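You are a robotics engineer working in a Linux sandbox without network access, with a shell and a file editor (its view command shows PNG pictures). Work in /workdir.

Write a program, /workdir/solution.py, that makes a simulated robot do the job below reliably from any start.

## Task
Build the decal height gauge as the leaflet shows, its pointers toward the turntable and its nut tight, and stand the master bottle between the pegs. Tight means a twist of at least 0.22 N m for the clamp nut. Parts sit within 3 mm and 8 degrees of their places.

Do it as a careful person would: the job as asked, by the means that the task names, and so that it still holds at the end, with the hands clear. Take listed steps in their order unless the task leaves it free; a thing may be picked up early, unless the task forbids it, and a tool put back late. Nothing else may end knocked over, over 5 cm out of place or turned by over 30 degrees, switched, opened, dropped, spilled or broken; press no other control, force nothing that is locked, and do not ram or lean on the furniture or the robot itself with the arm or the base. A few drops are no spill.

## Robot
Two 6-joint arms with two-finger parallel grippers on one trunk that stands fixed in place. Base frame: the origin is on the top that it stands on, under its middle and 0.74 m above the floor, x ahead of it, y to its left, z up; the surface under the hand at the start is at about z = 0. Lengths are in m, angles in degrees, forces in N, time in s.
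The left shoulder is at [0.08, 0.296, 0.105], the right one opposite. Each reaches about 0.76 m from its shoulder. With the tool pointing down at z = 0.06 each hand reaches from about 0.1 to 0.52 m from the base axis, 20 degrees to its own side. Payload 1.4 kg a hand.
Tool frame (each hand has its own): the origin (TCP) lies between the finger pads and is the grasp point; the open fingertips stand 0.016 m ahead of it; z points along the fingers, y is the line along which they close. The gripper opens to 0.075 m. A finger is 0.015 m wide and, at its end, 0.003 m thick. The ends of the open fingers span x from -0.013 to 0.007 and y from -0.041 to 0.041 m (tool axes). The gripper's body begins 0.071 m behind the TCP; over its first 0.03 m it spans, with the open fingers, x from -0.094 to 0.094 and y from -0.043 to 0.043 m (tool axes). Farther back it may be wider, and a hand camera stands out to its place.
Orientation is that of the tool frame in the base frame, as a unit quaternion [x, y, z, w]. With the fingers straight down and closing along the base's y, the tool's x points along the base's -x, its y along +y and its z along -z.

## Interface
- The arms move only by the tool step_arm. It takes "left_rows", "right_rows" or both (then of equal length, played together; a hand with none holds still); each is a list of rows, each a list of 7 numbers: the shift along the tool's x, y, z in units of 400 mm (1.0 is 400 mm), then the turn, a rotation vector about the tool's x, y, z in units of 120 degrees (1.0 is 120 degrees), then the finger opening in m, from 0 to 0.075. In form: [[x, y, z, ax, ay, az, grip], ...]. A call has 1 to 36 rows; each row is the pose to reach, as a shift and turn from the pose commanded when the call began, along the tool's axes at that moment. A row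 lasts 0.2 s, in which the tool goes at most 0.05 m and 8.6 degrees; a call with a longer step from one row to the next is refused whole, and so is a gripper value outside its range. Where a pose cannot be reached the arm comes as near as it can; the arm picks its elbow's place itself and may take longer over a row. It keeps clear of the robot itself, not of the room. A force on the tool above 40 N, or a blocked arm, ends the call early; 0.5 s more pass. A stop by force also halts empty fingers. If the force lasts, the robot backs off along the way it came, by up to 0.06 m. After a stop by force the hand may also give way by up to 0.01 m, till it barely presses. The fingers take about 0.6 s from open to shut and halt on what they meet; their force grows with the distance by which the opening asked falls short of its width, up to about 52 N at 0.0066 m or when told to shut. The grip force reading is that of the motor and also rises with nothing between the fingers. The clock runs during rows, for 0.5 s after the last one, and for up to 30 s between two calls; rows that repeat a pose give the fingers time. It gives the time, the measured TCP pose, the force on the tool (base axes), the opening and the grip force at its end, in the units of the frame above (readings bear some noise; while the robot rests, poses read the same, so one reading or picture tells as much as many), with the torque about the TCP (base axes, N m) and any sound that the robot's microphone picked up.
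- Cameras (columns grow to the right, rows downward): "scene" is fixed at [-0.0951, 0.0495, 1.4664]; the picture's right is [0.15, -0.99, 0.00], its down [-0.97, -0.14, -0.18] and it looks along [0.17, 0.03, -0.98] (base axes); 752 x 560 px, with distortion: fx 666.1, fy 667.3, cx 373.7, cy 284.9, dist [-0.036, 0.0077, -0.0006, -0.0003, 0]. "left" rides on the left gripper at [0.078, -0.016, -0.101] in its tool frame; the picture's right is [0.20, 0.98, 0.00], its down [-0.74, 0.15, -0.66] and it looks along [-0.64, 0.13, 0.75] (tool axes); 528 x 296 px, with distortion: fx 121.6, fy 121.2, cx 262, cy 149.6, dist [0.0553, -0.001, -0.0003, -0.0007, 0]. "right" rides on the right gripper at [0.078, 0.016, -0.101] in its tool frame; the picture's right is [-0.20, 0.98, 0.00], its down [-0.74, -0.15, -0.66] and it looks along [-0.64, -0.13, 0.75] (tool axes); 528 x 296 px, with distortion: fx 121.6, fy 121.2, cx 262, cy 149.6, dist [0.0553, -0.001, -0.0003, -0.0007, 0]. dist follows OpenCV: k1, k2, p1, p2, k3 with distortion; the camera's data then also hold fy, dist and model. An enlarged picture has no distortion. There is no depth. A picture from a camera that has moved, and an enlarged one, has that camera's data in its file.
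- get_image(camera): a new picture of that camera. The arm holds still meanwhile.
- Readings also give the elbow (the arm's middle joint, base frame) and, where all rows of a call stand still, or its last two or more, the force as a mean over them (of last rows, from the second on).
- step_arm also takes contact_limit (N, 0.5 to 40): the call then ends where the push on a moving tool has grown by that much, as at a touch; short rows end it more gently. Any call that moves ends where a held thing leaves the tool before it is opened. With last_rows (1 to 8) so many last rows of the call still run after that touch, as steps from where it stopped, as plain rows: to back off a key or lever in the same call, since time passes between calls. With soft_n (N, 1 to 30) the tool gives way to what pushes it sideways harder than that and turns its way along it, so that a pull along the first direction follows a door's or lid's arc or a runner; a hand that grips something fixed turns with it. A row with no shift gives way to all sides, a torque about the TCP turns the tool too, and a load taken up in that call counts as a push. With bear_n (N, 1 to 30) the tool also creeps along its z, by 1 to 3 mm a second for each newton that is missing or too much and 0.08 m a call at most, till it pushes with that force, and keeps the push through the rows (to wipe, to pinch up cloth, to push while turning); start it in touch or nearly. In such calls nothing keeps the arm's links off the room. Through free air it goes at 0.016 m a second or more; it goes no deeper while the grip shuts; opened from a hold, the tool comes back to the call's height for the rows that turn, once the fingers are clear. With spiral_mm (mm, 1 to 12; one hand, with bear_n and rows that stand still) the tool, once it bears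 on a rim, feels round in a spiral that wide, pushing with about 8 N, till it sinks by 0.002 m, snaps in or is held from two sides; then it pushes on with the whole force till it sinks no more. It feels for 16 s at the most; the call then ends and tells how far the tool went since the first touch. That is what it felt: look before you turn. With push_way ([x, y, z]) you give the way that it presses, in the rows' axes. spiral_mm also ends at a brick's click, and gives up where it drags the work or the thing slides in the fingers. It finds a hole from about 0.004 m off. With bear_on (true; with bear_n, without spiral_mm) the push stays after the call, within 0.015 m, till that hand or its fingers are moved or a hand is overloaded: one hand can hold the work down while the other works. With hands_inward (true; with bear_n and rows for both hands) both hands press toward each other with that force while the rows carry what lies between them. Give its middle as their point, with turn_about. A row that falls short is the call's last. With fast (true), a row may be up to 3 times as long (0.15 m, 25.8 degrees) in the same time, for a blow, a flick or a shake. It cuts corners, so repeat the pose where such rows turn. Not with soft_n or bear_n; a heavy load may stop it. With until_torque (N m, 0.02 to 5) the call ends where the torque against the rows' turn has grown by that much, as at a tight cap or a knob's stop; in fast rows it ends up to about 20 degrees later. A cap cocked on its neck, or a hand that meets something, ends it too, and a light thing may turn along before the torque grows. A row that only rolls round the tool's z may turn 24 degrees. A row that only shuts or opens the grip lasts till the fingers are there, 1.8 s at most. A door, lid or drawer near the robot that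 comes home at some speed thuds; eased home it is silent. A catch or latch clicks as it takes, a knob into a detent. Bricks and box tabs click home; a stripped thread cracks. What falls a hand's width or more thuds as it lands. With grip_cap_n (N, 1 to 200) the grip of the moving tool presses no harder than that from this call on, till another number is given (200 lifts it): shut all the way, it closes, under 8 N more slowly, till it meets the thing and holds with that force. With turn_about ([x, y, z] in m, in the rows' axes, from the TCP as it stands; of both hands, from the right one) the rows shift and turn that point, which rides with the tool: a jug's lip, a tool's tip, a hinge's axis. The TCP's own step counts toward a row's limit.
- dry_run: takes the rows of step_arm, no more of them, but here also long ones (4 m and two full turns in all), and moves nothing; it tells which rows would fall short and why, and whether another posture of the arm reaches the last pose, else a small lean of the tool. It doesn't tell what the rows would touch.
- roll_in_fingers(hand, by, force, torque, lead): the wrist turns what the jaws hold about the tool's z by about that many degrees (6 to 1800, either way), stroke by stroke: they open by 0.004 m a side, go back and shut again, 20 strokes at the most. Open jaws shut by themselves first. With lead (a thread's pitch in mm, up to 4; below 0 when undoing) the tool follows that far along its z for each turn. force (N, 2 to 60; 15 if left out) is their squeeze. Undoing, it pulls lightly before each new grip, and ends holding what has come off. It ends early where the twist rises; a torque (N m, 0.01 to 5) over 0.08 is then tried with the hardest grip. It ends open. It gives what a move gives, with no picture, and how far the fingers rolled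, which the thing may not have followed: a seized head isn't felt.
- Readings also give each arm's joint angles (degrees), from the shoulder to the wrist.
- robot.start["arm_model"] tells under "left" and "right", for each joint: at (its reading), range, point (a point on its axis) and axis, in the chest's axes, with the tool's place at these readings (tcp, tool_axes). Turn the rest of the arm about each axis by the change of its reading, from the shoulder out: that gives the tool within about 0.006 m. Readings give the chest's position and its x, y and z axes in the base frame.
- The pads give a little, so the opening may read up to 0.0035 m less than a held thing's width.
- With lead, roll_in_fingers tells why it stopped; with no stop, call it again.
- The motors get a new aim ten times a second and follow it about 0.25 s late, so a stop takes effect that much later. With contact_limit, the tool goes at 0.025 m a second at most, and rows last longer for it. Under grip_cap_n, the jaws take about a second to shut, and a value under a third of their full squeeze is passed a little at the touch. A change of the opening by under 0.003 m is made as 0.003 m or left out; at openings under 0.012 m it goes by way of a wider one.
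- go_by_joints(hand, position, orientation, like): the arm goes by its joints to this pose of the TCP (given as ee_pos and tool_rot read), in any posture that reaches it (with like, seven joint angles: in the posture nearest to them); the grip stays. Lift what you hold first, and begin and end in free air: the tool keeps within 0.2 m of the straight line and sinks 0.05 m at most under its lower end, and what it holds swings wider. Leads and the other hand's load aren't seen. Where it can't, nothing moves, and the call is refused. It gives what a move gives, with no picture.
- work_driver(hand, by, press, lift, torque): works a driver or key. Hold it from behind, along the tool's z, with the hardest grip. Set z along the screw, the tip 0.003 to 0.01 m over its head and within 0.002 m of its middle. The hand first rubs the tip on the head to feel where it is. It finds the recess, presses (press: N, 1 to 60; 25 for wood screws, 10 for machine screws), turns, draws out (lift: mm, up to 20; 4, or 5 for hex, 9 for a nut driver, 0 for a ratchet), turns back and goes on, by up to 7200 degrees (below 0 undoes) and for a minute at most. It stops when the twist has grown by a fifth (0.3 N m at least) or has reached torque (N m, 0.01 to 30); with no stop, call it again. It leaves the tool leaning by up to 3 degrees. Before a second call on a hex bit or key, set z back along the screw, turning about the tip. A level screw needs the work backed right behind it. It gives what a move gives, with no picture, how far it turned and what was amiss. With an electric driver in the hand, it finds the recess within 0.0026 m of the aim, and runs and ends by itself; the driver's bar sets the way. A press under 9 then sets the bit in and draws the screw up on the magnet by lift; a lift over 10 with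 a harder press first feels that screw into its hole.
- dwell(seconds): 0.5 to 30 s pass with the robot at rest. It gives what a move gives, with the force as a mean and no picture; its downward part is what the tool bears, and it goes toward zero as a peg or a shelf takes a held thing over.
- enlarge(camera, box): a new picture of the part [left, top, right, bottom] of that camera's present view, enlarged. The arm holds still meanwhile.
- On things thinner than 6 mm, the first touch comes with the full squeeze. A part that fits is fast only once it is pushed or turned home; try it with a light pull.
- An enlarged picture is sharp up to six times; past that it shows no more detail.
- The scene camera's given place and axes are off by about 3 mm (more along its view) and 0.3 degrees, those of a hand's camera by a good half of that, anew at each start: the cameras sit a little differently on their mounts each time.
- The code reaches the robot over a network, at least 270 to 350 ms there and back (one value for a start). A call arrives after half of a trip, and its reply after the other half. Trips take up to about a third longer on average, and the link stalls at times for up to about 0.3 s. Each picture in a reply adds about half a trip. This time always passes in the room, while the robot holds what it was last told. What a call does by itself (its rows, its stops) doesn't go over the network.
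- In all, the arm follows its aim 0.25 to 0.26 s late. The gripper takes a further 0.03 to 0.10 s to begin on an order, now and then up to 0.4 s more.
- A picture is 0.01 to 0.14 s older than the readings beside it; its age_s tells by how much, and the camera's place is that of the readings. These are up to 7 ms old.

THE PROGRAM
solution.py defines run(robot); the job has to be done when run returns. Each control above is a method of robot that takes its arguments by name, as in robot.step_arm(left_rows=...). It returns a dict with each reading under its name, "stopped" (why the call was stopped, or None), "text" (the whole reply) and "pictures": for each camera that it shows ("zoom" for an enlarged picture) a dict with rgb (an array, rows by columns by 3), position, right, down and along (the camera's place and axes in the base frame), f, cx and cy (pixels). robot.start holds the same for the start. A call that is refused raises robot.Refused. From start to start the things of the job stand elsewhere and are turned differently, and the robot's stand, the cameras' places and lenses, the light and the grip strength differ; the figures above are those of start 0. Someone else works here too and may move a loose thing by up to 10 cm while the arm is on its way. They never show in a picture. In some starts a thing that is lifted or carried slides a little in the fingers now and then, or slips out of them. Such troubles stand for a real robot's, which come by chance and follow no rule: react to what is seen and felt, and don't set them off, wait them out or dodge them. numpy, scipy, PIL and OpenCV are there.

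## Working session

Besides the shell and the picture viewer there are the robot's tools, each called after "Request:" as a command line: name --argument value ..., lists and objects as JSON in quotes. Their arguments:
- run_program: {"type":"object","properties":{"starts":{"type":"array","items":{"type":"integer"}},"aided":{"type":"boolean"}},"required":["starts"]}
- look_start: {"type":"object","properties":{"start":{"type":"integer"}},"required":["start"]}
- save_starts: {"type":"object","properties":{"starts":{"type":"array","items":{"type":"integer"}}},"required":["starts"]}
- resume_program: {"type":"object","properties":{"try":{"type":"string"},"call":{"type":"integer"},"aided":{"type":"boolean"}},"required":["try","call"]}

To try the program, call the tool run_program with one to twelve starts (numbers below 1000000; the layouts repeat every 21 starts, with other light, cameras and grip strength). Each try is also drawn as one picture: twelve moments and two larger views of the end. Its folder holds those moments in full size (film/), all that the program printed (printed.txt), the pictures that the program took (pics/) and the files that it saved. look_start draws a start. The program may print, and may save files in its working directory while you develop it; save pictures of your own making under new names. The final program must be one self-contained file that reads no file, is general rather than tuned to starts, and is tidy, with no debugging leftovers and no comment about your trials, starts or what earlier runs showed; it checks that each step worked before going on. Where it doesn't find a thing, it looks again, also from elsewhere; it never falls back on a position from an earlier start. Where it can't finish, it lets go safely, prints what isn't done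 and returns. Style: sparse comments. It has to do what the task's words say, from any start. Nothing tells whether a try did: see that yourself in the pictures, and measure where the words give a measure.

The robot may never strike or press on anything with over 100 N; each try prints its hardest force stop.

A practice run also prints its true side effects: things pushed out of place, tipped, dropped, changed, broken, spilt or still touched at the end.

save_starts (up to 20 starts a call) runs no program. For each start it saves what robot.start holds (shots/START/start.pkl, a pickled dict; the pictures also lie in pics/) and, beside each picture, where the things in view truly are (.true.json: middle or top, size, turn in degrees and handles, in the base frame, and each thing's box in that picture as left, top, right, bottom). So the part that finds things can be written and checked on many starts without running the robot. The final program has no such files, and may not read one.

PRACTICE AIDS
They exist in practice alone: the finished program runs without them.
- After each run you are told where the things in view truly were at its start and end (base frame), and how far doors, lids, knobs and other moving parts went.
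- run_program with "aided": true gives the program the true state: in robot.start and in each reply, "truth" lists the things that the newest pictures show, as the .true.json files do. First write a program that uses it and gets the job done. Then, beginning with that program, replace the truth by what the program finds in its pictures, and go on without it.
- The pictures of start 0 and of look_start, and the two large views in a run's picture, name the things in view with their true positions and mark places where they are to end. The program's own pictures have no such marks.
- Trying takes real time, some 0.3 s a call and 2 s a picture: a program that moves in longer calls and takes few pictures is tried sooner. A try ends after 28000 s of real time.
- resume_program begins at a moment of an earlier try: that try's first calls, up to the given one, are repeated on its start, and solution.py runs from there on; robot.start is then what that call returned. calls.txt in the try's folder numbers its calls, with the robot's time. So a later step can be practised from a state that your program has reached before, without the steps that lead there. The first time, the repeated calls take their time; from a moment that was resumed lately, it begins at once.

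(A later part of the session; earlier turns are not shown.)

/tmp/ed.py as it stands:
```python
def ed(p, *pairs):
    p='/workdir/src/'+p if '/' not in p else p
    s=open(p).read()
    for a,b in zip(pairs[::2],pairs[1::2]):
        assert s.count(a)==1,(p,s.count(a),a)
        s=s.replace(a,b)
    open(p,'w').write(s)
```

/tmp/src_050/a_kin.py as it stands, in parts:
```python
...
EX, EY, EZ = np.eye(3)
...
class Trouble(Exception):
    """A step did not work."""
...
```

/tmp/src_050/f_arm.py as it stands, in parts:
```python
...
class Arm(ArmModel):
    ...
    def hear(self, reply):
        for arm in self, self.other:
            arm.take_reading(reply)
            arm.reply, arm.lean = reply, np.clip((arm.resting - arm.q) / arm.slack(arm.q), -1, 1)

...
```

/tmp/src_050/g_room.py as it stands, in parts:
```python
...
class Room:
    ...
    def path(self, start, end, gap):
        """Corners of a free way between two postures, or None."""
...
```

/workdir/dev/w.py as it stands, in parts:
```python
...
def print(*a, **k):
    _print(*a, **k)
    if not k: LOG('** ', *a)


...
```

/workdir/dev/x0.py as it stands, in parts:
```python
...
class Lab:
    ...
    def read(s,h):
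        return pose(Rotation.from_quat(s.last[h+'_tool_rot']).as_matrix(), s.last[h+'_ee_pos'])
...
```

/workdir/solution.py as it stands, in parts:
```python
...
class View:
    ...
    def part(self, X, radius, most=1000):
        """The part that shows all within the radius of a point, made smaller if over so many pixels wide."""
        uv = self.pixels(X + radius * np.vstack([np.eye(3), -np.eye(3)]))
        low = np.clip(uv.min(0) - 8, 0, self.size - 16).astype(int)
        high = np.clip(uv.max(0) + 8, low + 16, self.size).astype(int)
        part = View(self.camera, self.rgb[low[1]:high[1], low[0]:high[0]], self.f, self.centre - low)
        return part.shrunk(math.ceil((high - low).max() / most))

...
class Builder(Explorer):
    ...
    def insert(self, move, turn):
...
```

```bash
cd /workdir; cat src/j_build.py
```

```text
from i_job import *
# ---
STUD_TOP, SQUARE_TOP = 0.206, 0.179  # Above the column's foot.
THREAD = 0.007  # Where the nut meets the thread, above its home.
HOVER = 0.004


def slip(x, z, pitch):
    """A motion between shut jaws, in the tool's frame."""
    return shift(*PAD + [x, 0, z]) @ spin(pitch, 1) @ shift(*-PAD)


def nearest_slip(motion):
    return slip(*(apply(motion, PAD) - PAD)[::2], rotvec(motion[:3, :3])[1])


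SLIPS = np.array([slip(x * MM, z * MM, pitch * DEG) for x in (0, -7, 7) for z in (0, -7, 7) for pitch in range(-30, 31, 10)])


class Builder(Explorer):
    """Takes the parts to their seats."""

    def __init__(self, robot):
        super().__init__(robot)
        plate, cross, column, spindle = self.plate, self.things['cross'], self.things['column'], shift(SPINDLE * MM)
        self.seats = {'bush': Station(spindle @ shift(z=0.012), plate, 0.022),
                      'bearing': Station(spindle @ shift(z=0.012), plate, 0.022),
                      'cross': Station(spindle @ shift(z=0.023) @ spin(45 * DEG), plate, 0.011),
                      'column': Station(shift(SOCKET * MM, 0, 0.013), plate, 0.019),
                      'bottle': Station(shift(z=0.014), cross, 0.016)}
        for name, turn in zip(PEGS, QUARTERS):
            self.seats[name] = Station(turn @ shift(PEG_CIRCLE * MM, 0, 0.003), cross, 0.011)
        z = 0.024
        for name in STACK + ['washer']:
            self.seats[name] = Station(shift(z=z), column, STUD_TOP - z, True)
            z += KINDS[name].height
        self.home, self.tight = Station(shift(z=z), column), False
        self.seats['nut'] = Station(shift(z=z + THREAD), column, STUD_TOP - z - THREAD, True)

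    @staticmethod
    def tool_for(arm, T):
        """The pose of the tool that brings what it holds to T."""
        return T @ inv(arm.load.pose) @ arm.pose

    def jostle(self, station):
        """The cross turns and rocks at a touch, and the column has play in its socket."""
        cross, seat = self.things['cross'], self.seats['cross'].local
        if station.parent is cross:
            self.turn_cross(shift(*(cross.local - seat)[:2, 3]) @ seat @ spin(yaw_of(inv(seat) @ cross.local)))
        if station.threaded:
            station.parent.loosen(spread(0, (0.3, 0.3, 0.7)))

    def track(self, view, thing, nudged=False):
        """A part that is not seen as believed may have slipped in the fingers or, the cross, turned on its spindle."""
        seen, found = super().track(view, thing, nudged), view.cache.get(thing.name)
        held = nudged and any(thing is arm.load for arm in self.arms) and view.f * thing.kind.shape.radius > 4.5
        if not found or found.share < 0.5 or not (held or thing.name == 'cross' and thing.placed):
            return seen
        spill = self.spill(view, thing.kind, thing.pose)
        if seen and spill < 0.07:
            return seen
        tries = SLIPS @ thing.local if held else self.seats['cross'].local @ spin(np.arange(-45, 45, 5) * DEG)
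        screens, best, least = self.screens(view, thing), None, max(found.score - spill + 0.12, SEEN)
        for local in tries:
            sighting = self.judge(view, thing, thing.parent.pose @ local, screens, True)
            if sighting.score > least:
                fitted = local @ twist(sighting.fit.motion)
                score = sighting.score - self.spill(view, thing.kind, thing.parent.pose @ fitted)
                if score > least:
                    best, least = fitted if held else local, score
        if best is None:
            return seen
        if held:
            thing.attach(thing.parent, nearest_slip(best @ inv(thing.local)) @ thing.local, spread((2, 0.2, 2), (0.4, 2, 0.4)), PAD)
        else:
            self.turn_cross(max(best @ QUARTERS, key=lambda local: self.pegs_show(view, local)))
        return super().track(view, thing, nudged)

    def turn_cross(self, local):
        self.things['cross'].attach(self.plate, local, spread((0.25, 0.25, 0.15), (0.2, 0.2, 3)))

    def pegs_show(self, view, local):
        """How well the pegs that are fitted bear out a turn of the cross."""
        self.turn_cross(local)
        return sum(self.judge(view, peg, peg.pose, self.screens(view, peg), True).score
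                   for peg in map(self.things.get, PEGS) if peg.placed)

    def still_there(self, arm, thing, spot):
        """Looks from a hand that has come over a part whether its plan for that spot still holds."""
        was = thing.pose
        wide, close = (self.look(arm, [thing], spot, radius)[0] for radius in (0.1, 0.02 + min(thing.kind.shape.radius, 0.04)))
        seen = wide if close is None else close
        if not seen:
            thing.refuted.append(thing.middle)
            thing.misses = 1
        return not self.catch_up() and seen and norm(apply(thing.pose @ inv(was), spot) - spot) < 0.012

    @staticmethod
    def take_hold(arm, thing, stance):
        """Closed jaws centre a part and square it up; they leave how far in it sits and its pitch as they were."""
        doubt = 1 + 6 * norm(rotvec(stance.slant[:3, :3]))
        thing.attach(arm.fingers, nearest_slip(inv(arm.fingers.pose) @ thing.pose @ stance.tool) @ inv(stance.tool),
                     spread((0.8 * doubt, 0.2, 0.8 * doubt), (0.4, doubt, 0.4)), PAD)
        thing.play, arm.load, arm.payload = spread((4, 0.3, 4), (1, 6, 1)), thing, thing.kind.weight

    def pick(self, thing, move):
        """Takes a part up; False if it turns out to be elsewhere."""
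        arm, stance = move.arm, move.pick

        def grasp(height=0.0):
            return shift(z=height) @ thing.pose @ stance.tool @ stance.slant @ inv(arm.fingers.local)

        self.travel(arm, arm.solve(grasp(stance.rise)), stance.opening)
        if not self.still_there(arm, thing, apply(grasp(), PAD)):
            return False
        ahead, arm.exit, arm.span = grasp()[:3, 2] * [1, 1, 0], grasp(stance.rise), move.grip.width
        back = shift(*ahead / (norm(ahead) + 1e-9) * max(move.grip.ahead, -0.004))
        if max(norm((T - back @ arm.exit)[:2, 3]) for T in (arm.pose, arm.aimed_pose)) > 2.5 * MM:
            arm.glide(back @ arm.exit)
        if not arm.glide(back @ grasp(HOVER)) or norm((arm.pose - arm.aimed_pose)[:3, 3]) > 0.012:
            raise Trouble(f'the hand met something over the {thing.name}')
        focus = [thing] if thing.kind.height < 0.1 else []
        if False in self.look(arm, focus, apply(grasp(), PAD), 0.012 + min(thing.kind.shape.radius, 0.04)):
            thing.misses = 1
            raise Trouble(f'the {thing.name} is no longer under the hand')
        for attempt, allowed in enumerate((1.4, 1.8, 2.5, 4.5)):
            done = arm.glide(grasp(), 0.012, free=attempt > 0, fine=attempt > 1)
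            miss = inv(grasp() @ shift(*PAD)) @ arm.pose @ shift(*PAD)
            if done and norm(miss[:3, 3]) < allowed * MM and norm(rotvec(miss[:3, :3])) < 2 * DEG:
                break
        else:
            raise Trouble(f'the hand met something beside the {thing.name}')
        before = arm.pose
        arm.set_grip(0.0)
        wedged = np.trace(stance.slant) < 3.99 and 0.5 * MM < arm.gap - arm.span < 5 * MM
        if wedged:
            arm.span, stance = (arm.span + arm.gap) / 2, stance._replace(tool=stance.tool @ stance.slant)
        if not arm.holds:
            arm.set_grip(stance.opening)
            thing.loosen(thing.play)
            raise Trouble(f'the fingers did not close on the {thing.name}')
        self.take_hold(arm, thing, stance)
        if not arm.glide(shift(z=stance.rise) @ before, 0.04) or not arm.holds:
            raise Trouble(f'the {thing.name} did not come up')
        arm.exit = None
        if wedged:
            thing.loosen(spread(1, 4))
            raise Trouble(f'the {thing.name} is held askew')
        return True

    def draw_near(self, thing, pull):
        """Shifts a part that no hand can grip where it is."""
        arm = pull.arm

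        def tool(height, way=0.0):
            return shift(*thing.pose[:3, 3] + way + height * EZ) @ pull.tool @ inv(arm.fingers.local)

        self.travel(arm, arm.solve(tool(0.025)), 0.0)
        if not self.still_there(arm, thing, thing.middle):
            return
        arm.exit = tool(0.025)
        for attempt in range(2):
            arm.glide(tool(0.009))
            self.look(arm, [thing], thing.middle, 0.04)
        arm.glide(tool(-MM), 0.012, free=False)
        arm.glide(tool(-MM, pull.way), 0.025, free=False)
        gone = (arm.pose - tool(0.0))[:3, 3] * [1, 1, 0]
        arm.exit = tool(0.025, gone)
        self.settle(thing, shift(*gone) @ thing.pose, 30)
        self.leave(arm)
        self.look_for(thing, thing.middle)

    def watch(self, arm, radius):
        """How far the column has slid in the fingers shows only from the side, to the other hand's camera."""
        column = arm.load
        view = self.glance(arm.other.camera, column.pose[:3, 3] + 0.04 * EZ, radius)
        self.track_all(view, [column])
        tries, screens = column.local @ shift(z=np.arange(7, -71, -7) * MM), self.screens(view, column)
        scores = [self.judge(view, column, arm.fingers.pose @ local, screens, True).score for local in tries]
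        if max(scores) > max(scores[1] + 0.06, SEEN):
            column.attach(arm.fingers, tries[np.argmax(scores)], spread((3, 0.2, 3), (0.4, 2, 0.4)), PAD)
            self.track(view, column, True)

    def line_up(self, arm, station, turn, hover):
        """Brings the held part right over the mouth of its station."""
        thing, height = arm.load, station.depth + hover
        focus = [thing] + [station.parent] * (station.parent not in (None, self.plate))
        for attempt in range(6):
            foot = station.at(height)[:3, 3]
            size = min(thing.kind.shape.radius, 0.045) + 0.014 + 0.15 * (thing.kind.height > 0.1)
            middle = foot + [0, 0, 0.3 * thing.kind.height * (thing.kind.height > 0.1)]
            for radius in (0.2, 0.09)[attempt > 0:] if thing.name == 'column' else ():
                self.watch(arm, radius)
            seen = self.look(arm, focus, middle, 0.11 if attempt == 0 else size)[0]
            if attempt and seen is False and station.parent:
                raise Trouble(f'the {thing.name} has shifted in the fingers')
            if thing.kind.height > 0.1 and station.parent:
                self.look(arm, focus, foot, 0.04 + thing.kind.shape.high[0])
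            miss = inv(station.at(height) @ turn) @ thing.pose
            off, askew = norm(miss[:3, 3] * [1, 1, 0.3]), norm(rotvec(miss[:3, :3]))
            if attempt and off < (1.3 + 2 * (station.parent is None)) * MM and askew < 1.5 * DEG:
                return
            if attempt == 5 and station.parent and (off > 6 * MM or askew > 4 * DEG):
                raise Trouble(f'the {thing.name} does not come over its seat')
            goal = self.tool_for(arm, station.at(height) @ turn)
            if askew > 10 * DEG or norm((goal - arm.pose)[:2, 3]) > 0.035:
                arm.glide(shift(z=0.02) @ arm.aimed_pose)
                self.travel(arm, arm.solve(shift(z=0.02) @ goal))
            if not arm.glide(goal) or not arm.holds:
                raise Trouble(f'the {thing.name} could not be lined up')

    def sink(self, arm, station, turn, height):
        """Lowers the held part to a height over its seat, working it about if it catches; tells whether it got there."""
        thing = arm.load
        for radius in (0, 2 * MM, 3.5 * MM):
            if radius:
                lightly = station.at(max(height, station.height_of(thing.pose) - 3 * MM)) @ turn
                circle = [twist([radius * math.cos(a), radius * math.sin(a), 0, 0, 0, 20 * radius * math.sin(2 * a)])
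                          for a in np.arange(24) * math.pi / 10]
                arm.slide(arm.solve(self.tool_for(arm, lightly @ np.array(circle))), calm=0)
            done = arm.glide(self.tool_for(arm, station.at(height) @ turn), 0.03, free=False)
            self.jostle(station)
            if not arm.holds:
                raise Trouble(f'the {thing.name} left the fingers')
            if not done or station.height_of(thing.pose) < max(height + 2.5 * MM, (4 if station.parent else 10) * MM):
                return done
        return not station.threaded and station.height_of(thing.pose) < 0.45 * station.depth

    def insert(self, move, turn):
        arm, station = move.arm, move.station
        end = move.place.short or -MM
        mouths = [station.depth, station.depth - STUD_TOP + SQUARE_TOP][:1 + station.threaded]
        for hover in HOVER * np.array([1, 2, 3]):
            self.line_up(arm, station, turn, hover)
            if all(self.sink(arm, station, turn, height) for height in [h - 0.006 for h in mouths if h - 0.008 > end] + [end]):
                return
            height = station.height_of(arm.load.pose)
            if station.threaded and 0.003 < height < mouths[1] - 0.008:
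                # It is on the square, and binds only because the fingers hold it askew.
                arm.glide(self.tool_for(arm, station.at(height + 0.002) @ turn), 0.03, free=False)
                return
            arm.glide(shift(z=station.depth + hover + HOVER - height) @ arm.pose, 0.03, free=False)
        raise Trouble(f'the {arm.load.name} does not go home')

    def cross_error(self, arm):
        cross = self.things['cross']
        seen = self.look(arm, [cross], cross.middle, 0.065)[0]
        return wrap(yaw_of(inv(self.seats['cross'].at(0)) @ cross.pose), math.pi / 2) if seen else 0.0

    def square_cross(self, arm):
        """Turns the cross back to its bearing by the peg that a hand still holds in it."""
        cross = self.things['cross']
        for attempt in range(5):
            error, seat = np.clip(self.cross_error(arm), -15 * DEG, 15 * DEG), self.seats['cross'].at(0)
            if abs(error) < (2.2 if attempt < 2 else 4) * DEG:
                return
            arm.glide(seat @ spin(-error) @ inv(seat) @ arm.aimed_pose, 0.01, free=False)
            self.turn_cross(cross.local @ spin(-error))

    def release(self, move, turn):
        arm, station, thing = move.arm, move.station, move.arm.load
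        T = thing.pose
        arm.set_grip(move.place.opening)
        arm.load, arm.payload = None, 0.0
        if station.parent:
            self.put_on(thing, station, station.local)
        else:
            self.settle(thing, shift(*(T - station.local)[:2, 3]) @ station.local @ spin(yaw_of(turn)), 2)

    @staticmethod
    def put_on(thing, station, local):
        turnable = bool(thing.kind.folds)
        thing.attach(station.parent, local, spread((0.5, 0.5, 2), (0.7, 0.7, 1.2 * turnable)))
        thing.known, thing.misses, thing.play = True, 0, spread((1, 1, 6), (3, 3, 5 * turnable))

    def leave(self, arm):
        """Takes a hand straight back to where it left the free air."""
        if arm.exit is not None:
            way_out, arm.exit = arm.exit, None
            arm.glide(way_out, free=False) if arm.load else arm.follow([arm.line(way_out, 12)], pace=0.4)

    def accept(self, thing):
        """Takes a part as fitted if it sits level and all the way down."""
        station, turnable = self.seats[thing.name], bool(thing.kind.folds)
        height = station.height_of(thing.pose)
        if height < 3 * MM and norm((inv(station.at(0)) @ thing.pose)[:2, 2]) < 6 * DEG:
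            thing.attach(station.parent, shift(z=-height * (thing.name != 'nut')) @ thing.local,
                         spread((0.3, 0.3, 0.15), (0.2, 0.2, 0.8 * turnable)))
            thing.placed, thing.play = True, spread(0.3, (0.5, 0.5, 4 * turnable))

    def find_on_seat(self, view, thing, least):
        """Searches the whole way onto its seat for a part, as it may have stuck there."""
        station, screens = self.seats[thing.name], self.screens(view, thing)
        best = max((self.judge(view, thing, station.at(z), screens, True) for z in np.arange(0, station.depth + 0.004, 0.004)),
                   key=lambda sighting: sighting.score)
        if best.score > least:
            self.put_on(thing, station, inv(station.parent.pose) @ best.pose @ twist(best.fit.motion))
            self.accept(thing)
        return best.score > least

    def find(self, view, thing, *where):
        due = thing.trace is not None and thing.name == next((name for name in ORDER if not self.things[name].placed), None)
        return 1.0 if due and self.find_on_seat(view, thing, 0.55) else super().find(view, thing, *where)

    def check_seat(self, arm, thing, seen=()):
        """Looks whether a part that was let go at its seat sits there; else, how far it got."""
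        station = self.seats[thing.name]
        self.jostle(station)
        if any([*seen, *self.look(arm, [thing], station.at(0.01)[:3, 3], min(thing.kind.shape.radius, 0.05) + 0.02)]):
            self.accept(thing)
        else:
            view = self.glance(arm.camera, station.at(station.depth / 2)[:3, 3], 0.03 + station.depth / 2 + thing.kind.height)
            thing.known = False
            self.track_all(view)
            if not self.find_on_seat(view, thing, 0.4):
                self.settle(thing, station.at(0), 30)
                thing.misses = 1
        if not thing.placed:
            raise Trouble(f'the {thing.name} is not on its seat')

    def place(self, move):
        arm, station, thing = move.arm, move.station, move.arm.load
        turn = move.place.tool @ inv(move.pick.tool)
        aside = self.plate.pose[:3, 0] * 0.02 * (station is self.seats['bottle'])
        self.travel(arm, arm.solve(self.tool_for(arm, shift(*aside) @ station.at(move.place.rise) @ turn)))
        if thing.name == 'column':
            points = station.at(np.array([0.02, 0.04, 0.06]))[:, :3, 3]
            self.go_to_any(arm.other, self.viewpoint(self.room(arm.other), points, 10.0, np.column_stack(arm.hull(arm.frames))))
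        try:
            self.insert(move, turn)
            if thing.name in PEGS and station.parent:
                self.square_cross(arm)
        finally:
            arm.exit = shift(z=move.place.rise - station.height_of(thing.pose)) @ arm.pose
        self.release(move, turn)
        seen = self.look(arm, [thing], station.at(0.01)[:3, 3], min(thing.kind.shape.radius, 0.05) + 0.02)
        self.leave(arm)
        if station.parent:
            self.check_seat(arm, thing, seen)
        if thing.placed and thing.name == PEGS[-1] and abs(self.cross_error(arm)) > 4.5 * DEG:
            thing.placed = False
            raise Trouble('the cross has turned')

    def put_down(self, arm):
        """Puts what a hand holds on a free place of the bench; if need be, a low part on one edge."""
        thing, kind, room, moves = arm.load, arm.load.kind, Room(self, arm), []
        key, held = (grip(arm.span / MM, 0), 0), Stance(0.0, inv(thing.local))
        pitches = (-8, 8, -16, 16, -26, 26) if kind.height < 2 * kind.grips[0].width else ()
        for rest, pitch in [(rest, 0) for rest in kind.rests] + [(np.eye(4), pitch) for pitch in pitches]:
            tool, stations = held.tool @ slip(0, 0, pitch * DEG), free_stations(self, room, thing, rest)
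            dip = max(0.0, -apply(tool @ thing.local, kind.shape.a)[:, 2].min()) if pitch else 0.0
            for station, places in zip(stations, stances(room, kind, stations, {key: tool}, uneven=0.6)):
                for place in places.values():
                    cost = place.cost + 5 * (not stands(rest)) + abs(pitch) / 2
                    moves.append(Move(cost, arm, key[0], held, place._replace(short=dip), Station(station.local, None, dip)))
        if not moves:
            raise Trouble(f'no place to put the {thing.name} down')
        self.place(cheapest(moves))

    def regain(self, arm):
        """After a mishap: gets the hand free and finds out what became of the part that it held."""
        thing = arm.load
        if thing is None or arm.holds:
            return self.leave(arm)
        station, T = self.seats[thing.name], thing.pose
        arm.load, arm.payload = None, 0.0
        arm.set_grip(arm.span + 2 * SPARE)
        self.settle(thing, T, 30)
        thing.misses = 1
        self.leave(arm)
        if (station.parent.placed or station.parent is self.plate) and norm((T - station.at(0))[:2, 3]) < 0.008:
            self.put_on(thing, station, station.local)
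            self.check_seat(arm, thing)

    def find_again(self, thing):
        """Makes sure that a part, and all that stands tall and loose, is where it is believed to be."""
        self.catch_up()
        for other in self.known():
            if other is thing or other.name in ('bottle', 'column') and not other.placed:
                self.track_all(self.glance(self.scene, other.middle, 0.2))
        self.catch_up()
        self.survey([other for other in self.missing() if other is thing or other.kind.height > 0.03])
        self.survey([thing])
        if not thing.known:
            raise Defeat(f'the {thing.name} is nowhere to be seen')

    def source_of(self, thing):
        T, seat = thing.pose, self.seats[thing.name]
        if thing.parent:
            return Station(T, None, max(seat.depth - seat.height_of(T), 0.0), seat.threaded)
        depths = [fixture.kind.height - T[2, 3] for fixture in map(self.things.get, ('rack', 'holder'))
                  if fixture.known and clearance(T[:3, 3] + MM * EZ, fixture.pose, fixture.kind.solids) < 0]
        return Station(T, None, max(depths, default=0.0))

    def next_step(self, thing):
        """The part to handle next for the sake of this one, and how: itself, or one that is in its way."""
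        source, seat = self.source_of(thing), self.seats[thing.name]
        step = Planner(self, thing, source).plan(seat)
        if thing.kind.two_sided and not stands(thing.pose):
            flipped = Station(thing.pose @ shift(z=thing.kind.height) @ spin(math.pi, 0))
            other = Planner(self, thing, flipped).plan(seat)
            if other.cost < step.cost:
                self.settle(thing, flipped.local, 3)
                source, step = flipped, other
        near = [other for other in self.known() if other.name in ORDER and other.parent is None and other is not thing
                and min(norm((other.middle - T[:3, 3])[:2]) for T in (thing.pose, seat.at(0))) < 0.08 + 1.2 * other.kind.height]
        near.sort(key=lambda other: -other.kind.height)
        for count, other in enumerate(near if step.cost > 12 else (), 1):
            if Planner(self, thing, source, near[:count]).plan(seat).cost < step.cost - 5:
                aside = Planner(self, other, self.source_of(other)).move_aside()
                if aside.cost < 10:
                    return other, aside
        if step.cost == math.inf:
            for other in (thing, *near):
                other.witness = self.scene.pose[:3, 3] if other.parent is None else None
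            raise Trouble(f'no hand can take the {thing.name} to its seat')
        return thing, step

    def advance(self, thing):
        self.find_again(thing)
        if thing.placed:
            return
        part, step = self.next_step(thing)
        arm, pulls = step.arm, isinstance(step, Pull)
        postures = [step.angles] if pulls else np.linspace(step.pick.angles, step.place.angles, 4)
        self.park(arm.other, postures)
        arm.shunned.append(postures[0])
        if pulls:
            return self.draw_near(part, step)
        if self.pick(part, step):
            arm.shunned[-1] = postures[-1]
            self.place(step)
        arm.shunned.pop()

    def fit_part(self, thing):
        mishap = False
        for arm in self.arms:
            arm.shunned = []
        for attempt in range(16):
            try:
                for arm in self.arms if mishap else ():
                    self.regain(arm)
                    if arm.load:
                        self.put_down(arm)
                mishap = False
                if not thing.placed:
                    self.advance(thing)
            except Trouble as trouble:
                print(trouble)
                mishap = True
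            if thing.placed:
                return
        raise Defeat(f'the {thing.name} could not be fitted')
```

```bash
cd /workdir; grep -n "EX\b" src/*.py; cat src/f_arm.py; sed -n 1,24p solution.py
```

```text
src/a_kin.py:10:EX, EY, EZ = np.eye(3)
from e_sight import *
# ---
OPEN = 0.075
PAD = np.array([-0.002, 0, 0.008])  # Where the pads hold a part, in the tool's frame.
# The robot keeps clear of itself by rough shapes: balls under a forearm and about a hand, and boxes for a hand.
KEEL = np.array([(80, 0, 20, 55), (160, 0, 40, 52)]) * MM
FIST = np.array([(-40, 0, -60, 75), (0, 0, -20, 55)]) * MM
MITTEN = np.array([box(-8, -1, -43, 43, -100, 4), box(-85, 1, -56, 56, -74, -55), box(63, 90, -27, -10, -113, -107)]) * MM
MOUNTS = np.array([(77, side * 300 + y, 44, 31) for side in (1, -1) for y in range(-87, 88, 29)]) * MM
FEET = np.array([box(-10, 95, y - 88, y + 88, 0, 57) for y in (300, -300)] + [drum(54, 0, 46), drum(44, 0, 104)]) * ([MM] * 6 + [1])


def between(A, B, shares):
    turn = rotvec(B[:3, :3] @ A[:3, :3].T)
    return np.array([pose(rot(turn * s) @ A[:3, :3], A[:3, 3] + (B[:3, 3] - A[:3, 3]) * s) for s in shares])


def effort(path):
    """For each step of a joint path, the share of a row that it takes."""
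    T = links(path)[:, 5]
    turn = np.arccos(np.clip(((T[1:, :3, :3] * T[:-1, :3, :3]).sum((1, 2)) - 1) / 2, -1, 1))
    return np.max([norm(np.diff(T[:, :3, 3], axis=0)) / 0.04, turn / (7 * DEG),
                   np.abs(np.diff(path, axis=0)).max(1) / (8 * DEG)], 0)


def paced(path, pace=1.0):
    """Rows along a joint path that start and stop gently."""
    done = np.concatenate([[0], np.cumsum(effort(path) + 1e-9)]) / pace
    count = math.ceil(done[-1] + 1.8)
    speed = np.minimum(np.minimum(np.arange(1, count + 1), np.arange(count, 0, -1)) / 2.8, 1)
    return np.stack([np.interp(np.cumsum(speed) / speed.sum() * done[-1], done, joint) for joint in path.T], 1)


class Arm(ArmModel):
    """Moves an arm. Its joints stick, so fine moves shake their aims by about as much as they lag."""
    SHAKE = np.array([1, 1, -1, 1, -1, 1])
    STIFFNESS = np.array([80, 80, 65, 10, 10, 10])

    def __init__(self, belief, hand, robot):
        super().__init__(belief, hand, robot.start)
        self.robot, self.other, self.reply = robot, None, robot.start
        self.aim, self.droop, self.sure = self.q.copy(), np.array([0, 0.2, 0.2, 0, 0, 0]) * DEG, False
        self.grip, self.load, self.span = OPEN, None, 0.0
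        self.parked, self.exit, self.shunned = False, None, []

    @property
    def angles(self):
        return self.q + self.offsets(self.q, self.lean)

    def slack(self, q):
        """How far the joints lag behind their aims; they stick the harder the more they carry."""
        return ([0.3, 0.35, 0.3, 0.7, 0.7, 0.75] + np.abs(self.loads(q)) * [0, 0.12, 0.13, 0.15, 0.15, 0]) * DEG

    def give(self, q):
        """How far the joints yield to each newton that the fingers carry."""
        frames = links(q)
        return -jacobian(frames, apply(frames[5], PAD))[2] / self.STIFFNESS

    @property
    def resting(self):
        """The readings at which the present aim would leave the arm if nothing held it back."""
        return self.aim + self.droop + self.payload * self.give(self.q)

    @property
    def goal(self):
        return self.resting + self.offsets(self.resting, 0)

    @property
    def aimed_pose(self):
        return self.root.pose @ links(self.goal)[5]

    @property
    def holds(self):
        """Whether the jaws stand at the width that they should have met."""
        leeway = max(2.5 * MM, self.span / 8)
        return -min(leeway + 2 * MM, self.span / 2) < self.gap - self.span < leeway

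    def hull(self, frames):
        """Balls that the other arm keeps clear of, from the mount to the hand: centres and radii."""
        big = self.radii > 0.015
        centres = np.concatenate([self.balls(frames)[..., big, :], apply(frames[..., 2, :, :], KEEL[:, :3]),
                                  apply(frames[..., 5, :, :], FIST[:, :3])], -2)
        return centres, np.concatenate([self.radii[big], KEEL[:, 3], FIST[:, 3]])

    def solve(self, T):
        return solve_joints(inv(self.root.pose) @ T)

    def leeway(self, angles):
        """How far the nearest joint is from its end; below zero where out of reach."""
        q = angles - self.belief.x[self.zeros]
        return np.nan_to_num(np.minimum(q - self.low, self.high - q).min(-1), nan=-1)

    def aims_for(self, path):
        return path - self.droop - [self.offsets(q, 0) + self.payload * self.give(q) for q in path - self.belief.x[self.zeros]]

    def hear(self, reply):
        for arm in self, self.other:
            arm.take_reading(reply)
            arm.reply, arm.lean = reply, np.clip((arm.resting - arm.q) / arm.slack(arm.q), -1, 1)

    def play(self, aims, grip=None, **options):
        """Runs through joint aims, a row each; False if the robot cut that short."""
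        if norm(np.clip(self.aim, self.low, self.high) - self.aim) > DEG:
            self.take_aim()
        aims, self.parked = np.clip(aims, self.low, self.high), False
        self.grip = self.grip if grip is None else float(np.clip(grip, 0, OPEN))
        steps = np.ceil(effort(np.vstack([self.aim, aims])) / 1.2 + 1e-6).astype(int)
        aims = np.vstack([np.linspace(b, a, n, endpoint=False)[::-1] for a, b, n in zip([self.aim, *aims], aims, steps)])
        for part in np.array_split(aims, math.ceil(len(aims) / 36)):
            rows = [[*(T[:3, 3] / 0.4).tolist(), *(rotvec(T[:3, :3]) / (120 * DEG)).tolist(), self.grip]
                    for T in inv(links(self.aim)[5]) @ links(part)[:, 5]]
            self.aim = part[-1]
            self.hear(self.robot.step_arm(**{self.hand + '_rows': rows}, **options))
            if self.reply['stopped'] or 'out of reach' in self.reply['text']:
                for arm in self, self.other:
                    arm.aim, arm.sure = arm.q.copy(), False
                return False
        return True

    def take_aim(self):
        """In free air: tells the robot the aim outright, as rows only add to the aim that it has."""
        q, s = np.clip(self.aim, self.low + DEG, self.high - DEG), self.side
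        T = self.origin @ links(q)[5]
        like = np.array([-s * q[0], q[1], 0, q[2] + 90 * DEG, q[3], s * q[4] + 90 * DEG, -s * q[5]]) / DEG
        try:
            reply = self.robot.go_by_joints(hand=self.hand, position=T[:3, 3].tolist(), like=like.tolist(),
                                            orientation=Rotation.from_matrix(T[:3, :3]).as_quat().tolist())
        except self.robot.Refused:
            return
        self.aim, self.sure = q, True
        self.hear(reply)

    def leading(self, path):
        """Aims for the steps of a path, each joint's as far ahead as that joint lags."""
        steps = np.diff(path, axis=0)
        ways = np.clip(steps / (norm(steps)[:, None] + 1e-9) / 0.06, -1, 1)
        return self.aims_for(path[1:]) + 0.8 * ways * [self.slack(q) for q in path[1:]]

    def follow(self, legs, grip=None, pace=1.0, **options):
        path = np.vstack([legs[0][0], *(paced(leg, pace) for leg in legs)])
        aims = self.leading(path)
        return self.play(np.vstack([aims, aims[-1], self.aims_for(path[-1:])]), grip, **options)

    def line(self, T, count):
        """Joint angles along the straight way of the tool from its aim to a pose."""
        path = self.solve(between(self.aimed_pose, T, np.arange(count + 1) / count))
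        if self.leeway(path[1:]).min() < -1.5 * DEG:
            raise Trouble(f'the {self.hand} hand cannot reach that far')
        return path

    def slide(self, path, calm=8, least=0.55):
        """Follows a path a row a step with shaking aims, then lets the shaking die away."""
        aims = self.aims_for(path)
        size = np.concatenate([np.full(len(aims), 1.2), np.linspace(1.5, least, calm)])
        signs = np.where(np.arange(len(size))[::-1] // 2 % 2, -1, 1)
        aims = np.vstack([aims, np.repeat(aims[-1:], calm + 1, 0)])
        return self.play(aims + np.append(size * signs, 0)[:, None] * self.slack(self.q) * self.SHAKE)

    def glide(self, T, speed=0.035, free=True, fine=False):
        """Takes the tool straight to a pose; in free air it learns how far the joints rest off their aims."""
        here = self.aimed_pose
        rows = max(norm(T[:3, 3] - here[:3, 3]) / (0.2 * speed), norm(rotvec(T[:3, :3] @ here[:3, :3].T)) / (4 * DEG))
        done = self.slide(self.line(T, math.ceil(rows + 0.01))[1:], *((30, 0.25) if fine else (14 if free else 10, 0.55)))
        if done and free:
            if self.load:
                give, doubt = self.give(self.q), 0.05 + 0.3 * self.load.kind.weight
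                more = give @ (self.q - self.resting) / (give @ give + (0.2 * DEG / doubt) ** 2)
                self.payload = max(self.payload + more, 0.5 * self.load.kind.weight - 0.2)
            if (np.abs(self.q - self.resting) < 1.3 * self.slack(self.q)).all():
                self.droop += 0.3 * (self.q - self.resting)
        return done

    def sweep(self, path, grip=None, **options):
        """Sets the grip, then follows a path a row a step."""
        return self.play(np.vstack([self.aim, self.leading(path)]), grip, **options)

    def set_grip(self, width, **options):
        return self.play([self.aim] * 2, width, **options)
"""Builds the decal height gauge and stands the master bottle on its turntable."""
import itertools
import math
from collections import namedtuple

import cv2
import numpy as np
from scipy.spatial.transform import Rotation

EX, EY, EZ = np.eye(3)
DEG = math.pi / 180
MM = 0.001


class Trouble(Exception):
    """A step did not work."""


class Defeat(Exception):
    """Trying again is of no use."""


# Geometry. Most of it takes single values and stacks of them alike.
```

```bash
cd /workdir; grep -il "refus" runs/0[3-5]*/printed.txt | head; grep -l "Traceback" runs/0[3-5]*/printed.txt runs/0[3-5]*/log.txt 2>/dev/null | head; grep -n "EY\b" src/*.py | head -5; python - <<'E'
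import sys; sys.path.insert(0,'/tmp')
from ed import ed
ed('a_kin.py', "EX, EY, EZ = np.eye(3)", "EY, EZ = np.eye(3)[1:]")
ed('f_arm.py', """            self.aim = part[-1]
            self.hear(self.robot.step_arm(**{self.hand + '_rows': rows}, **options))
""", """            try:
                reply = self.robot.step_arm(**{self.hand + '_rows': rows}, **options)
            except self.robot.Refused as reason:
                raise Trouble(f'a move was refused: {reason}') from reason
            self.aim = part[-1]
            self.hear(reply)
""")
E
grep -n "\bEX\b" dev/w.py; python build.py; python -c "
import ast;ast.parse(open('/workdir/solution.py').read())
import solution; print('ok')"; rm -rf __pycache__; cat src/g_room.py | head -5
```

```text
runs/033_start1043/log.txt
runs/033_start1047/log.txt
runs/033_start1049/log.txt
runs/033_start1058/log.txt
runs/033_start123/log.txt
runs/036_start1013/log.txt
runs/036_start1028/log.txt
runs/036_start1049/log.txt
runs/036_start1058/log.txt
runs/036_start123/log.txt
src/a_kin.py:10:EX, EY, EZ = np.eye(3)
src/g_room.py:45:        finger = FINGER_POINTS[::3 if coarse else 1] + np.broadcast_to(gap, len(angles))[:, None, None] * EY / 2
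ok
from f_arm import *
# ---
class Room:
    """All that one arm must keep clear of."""
    MARGIN = 0.018
```

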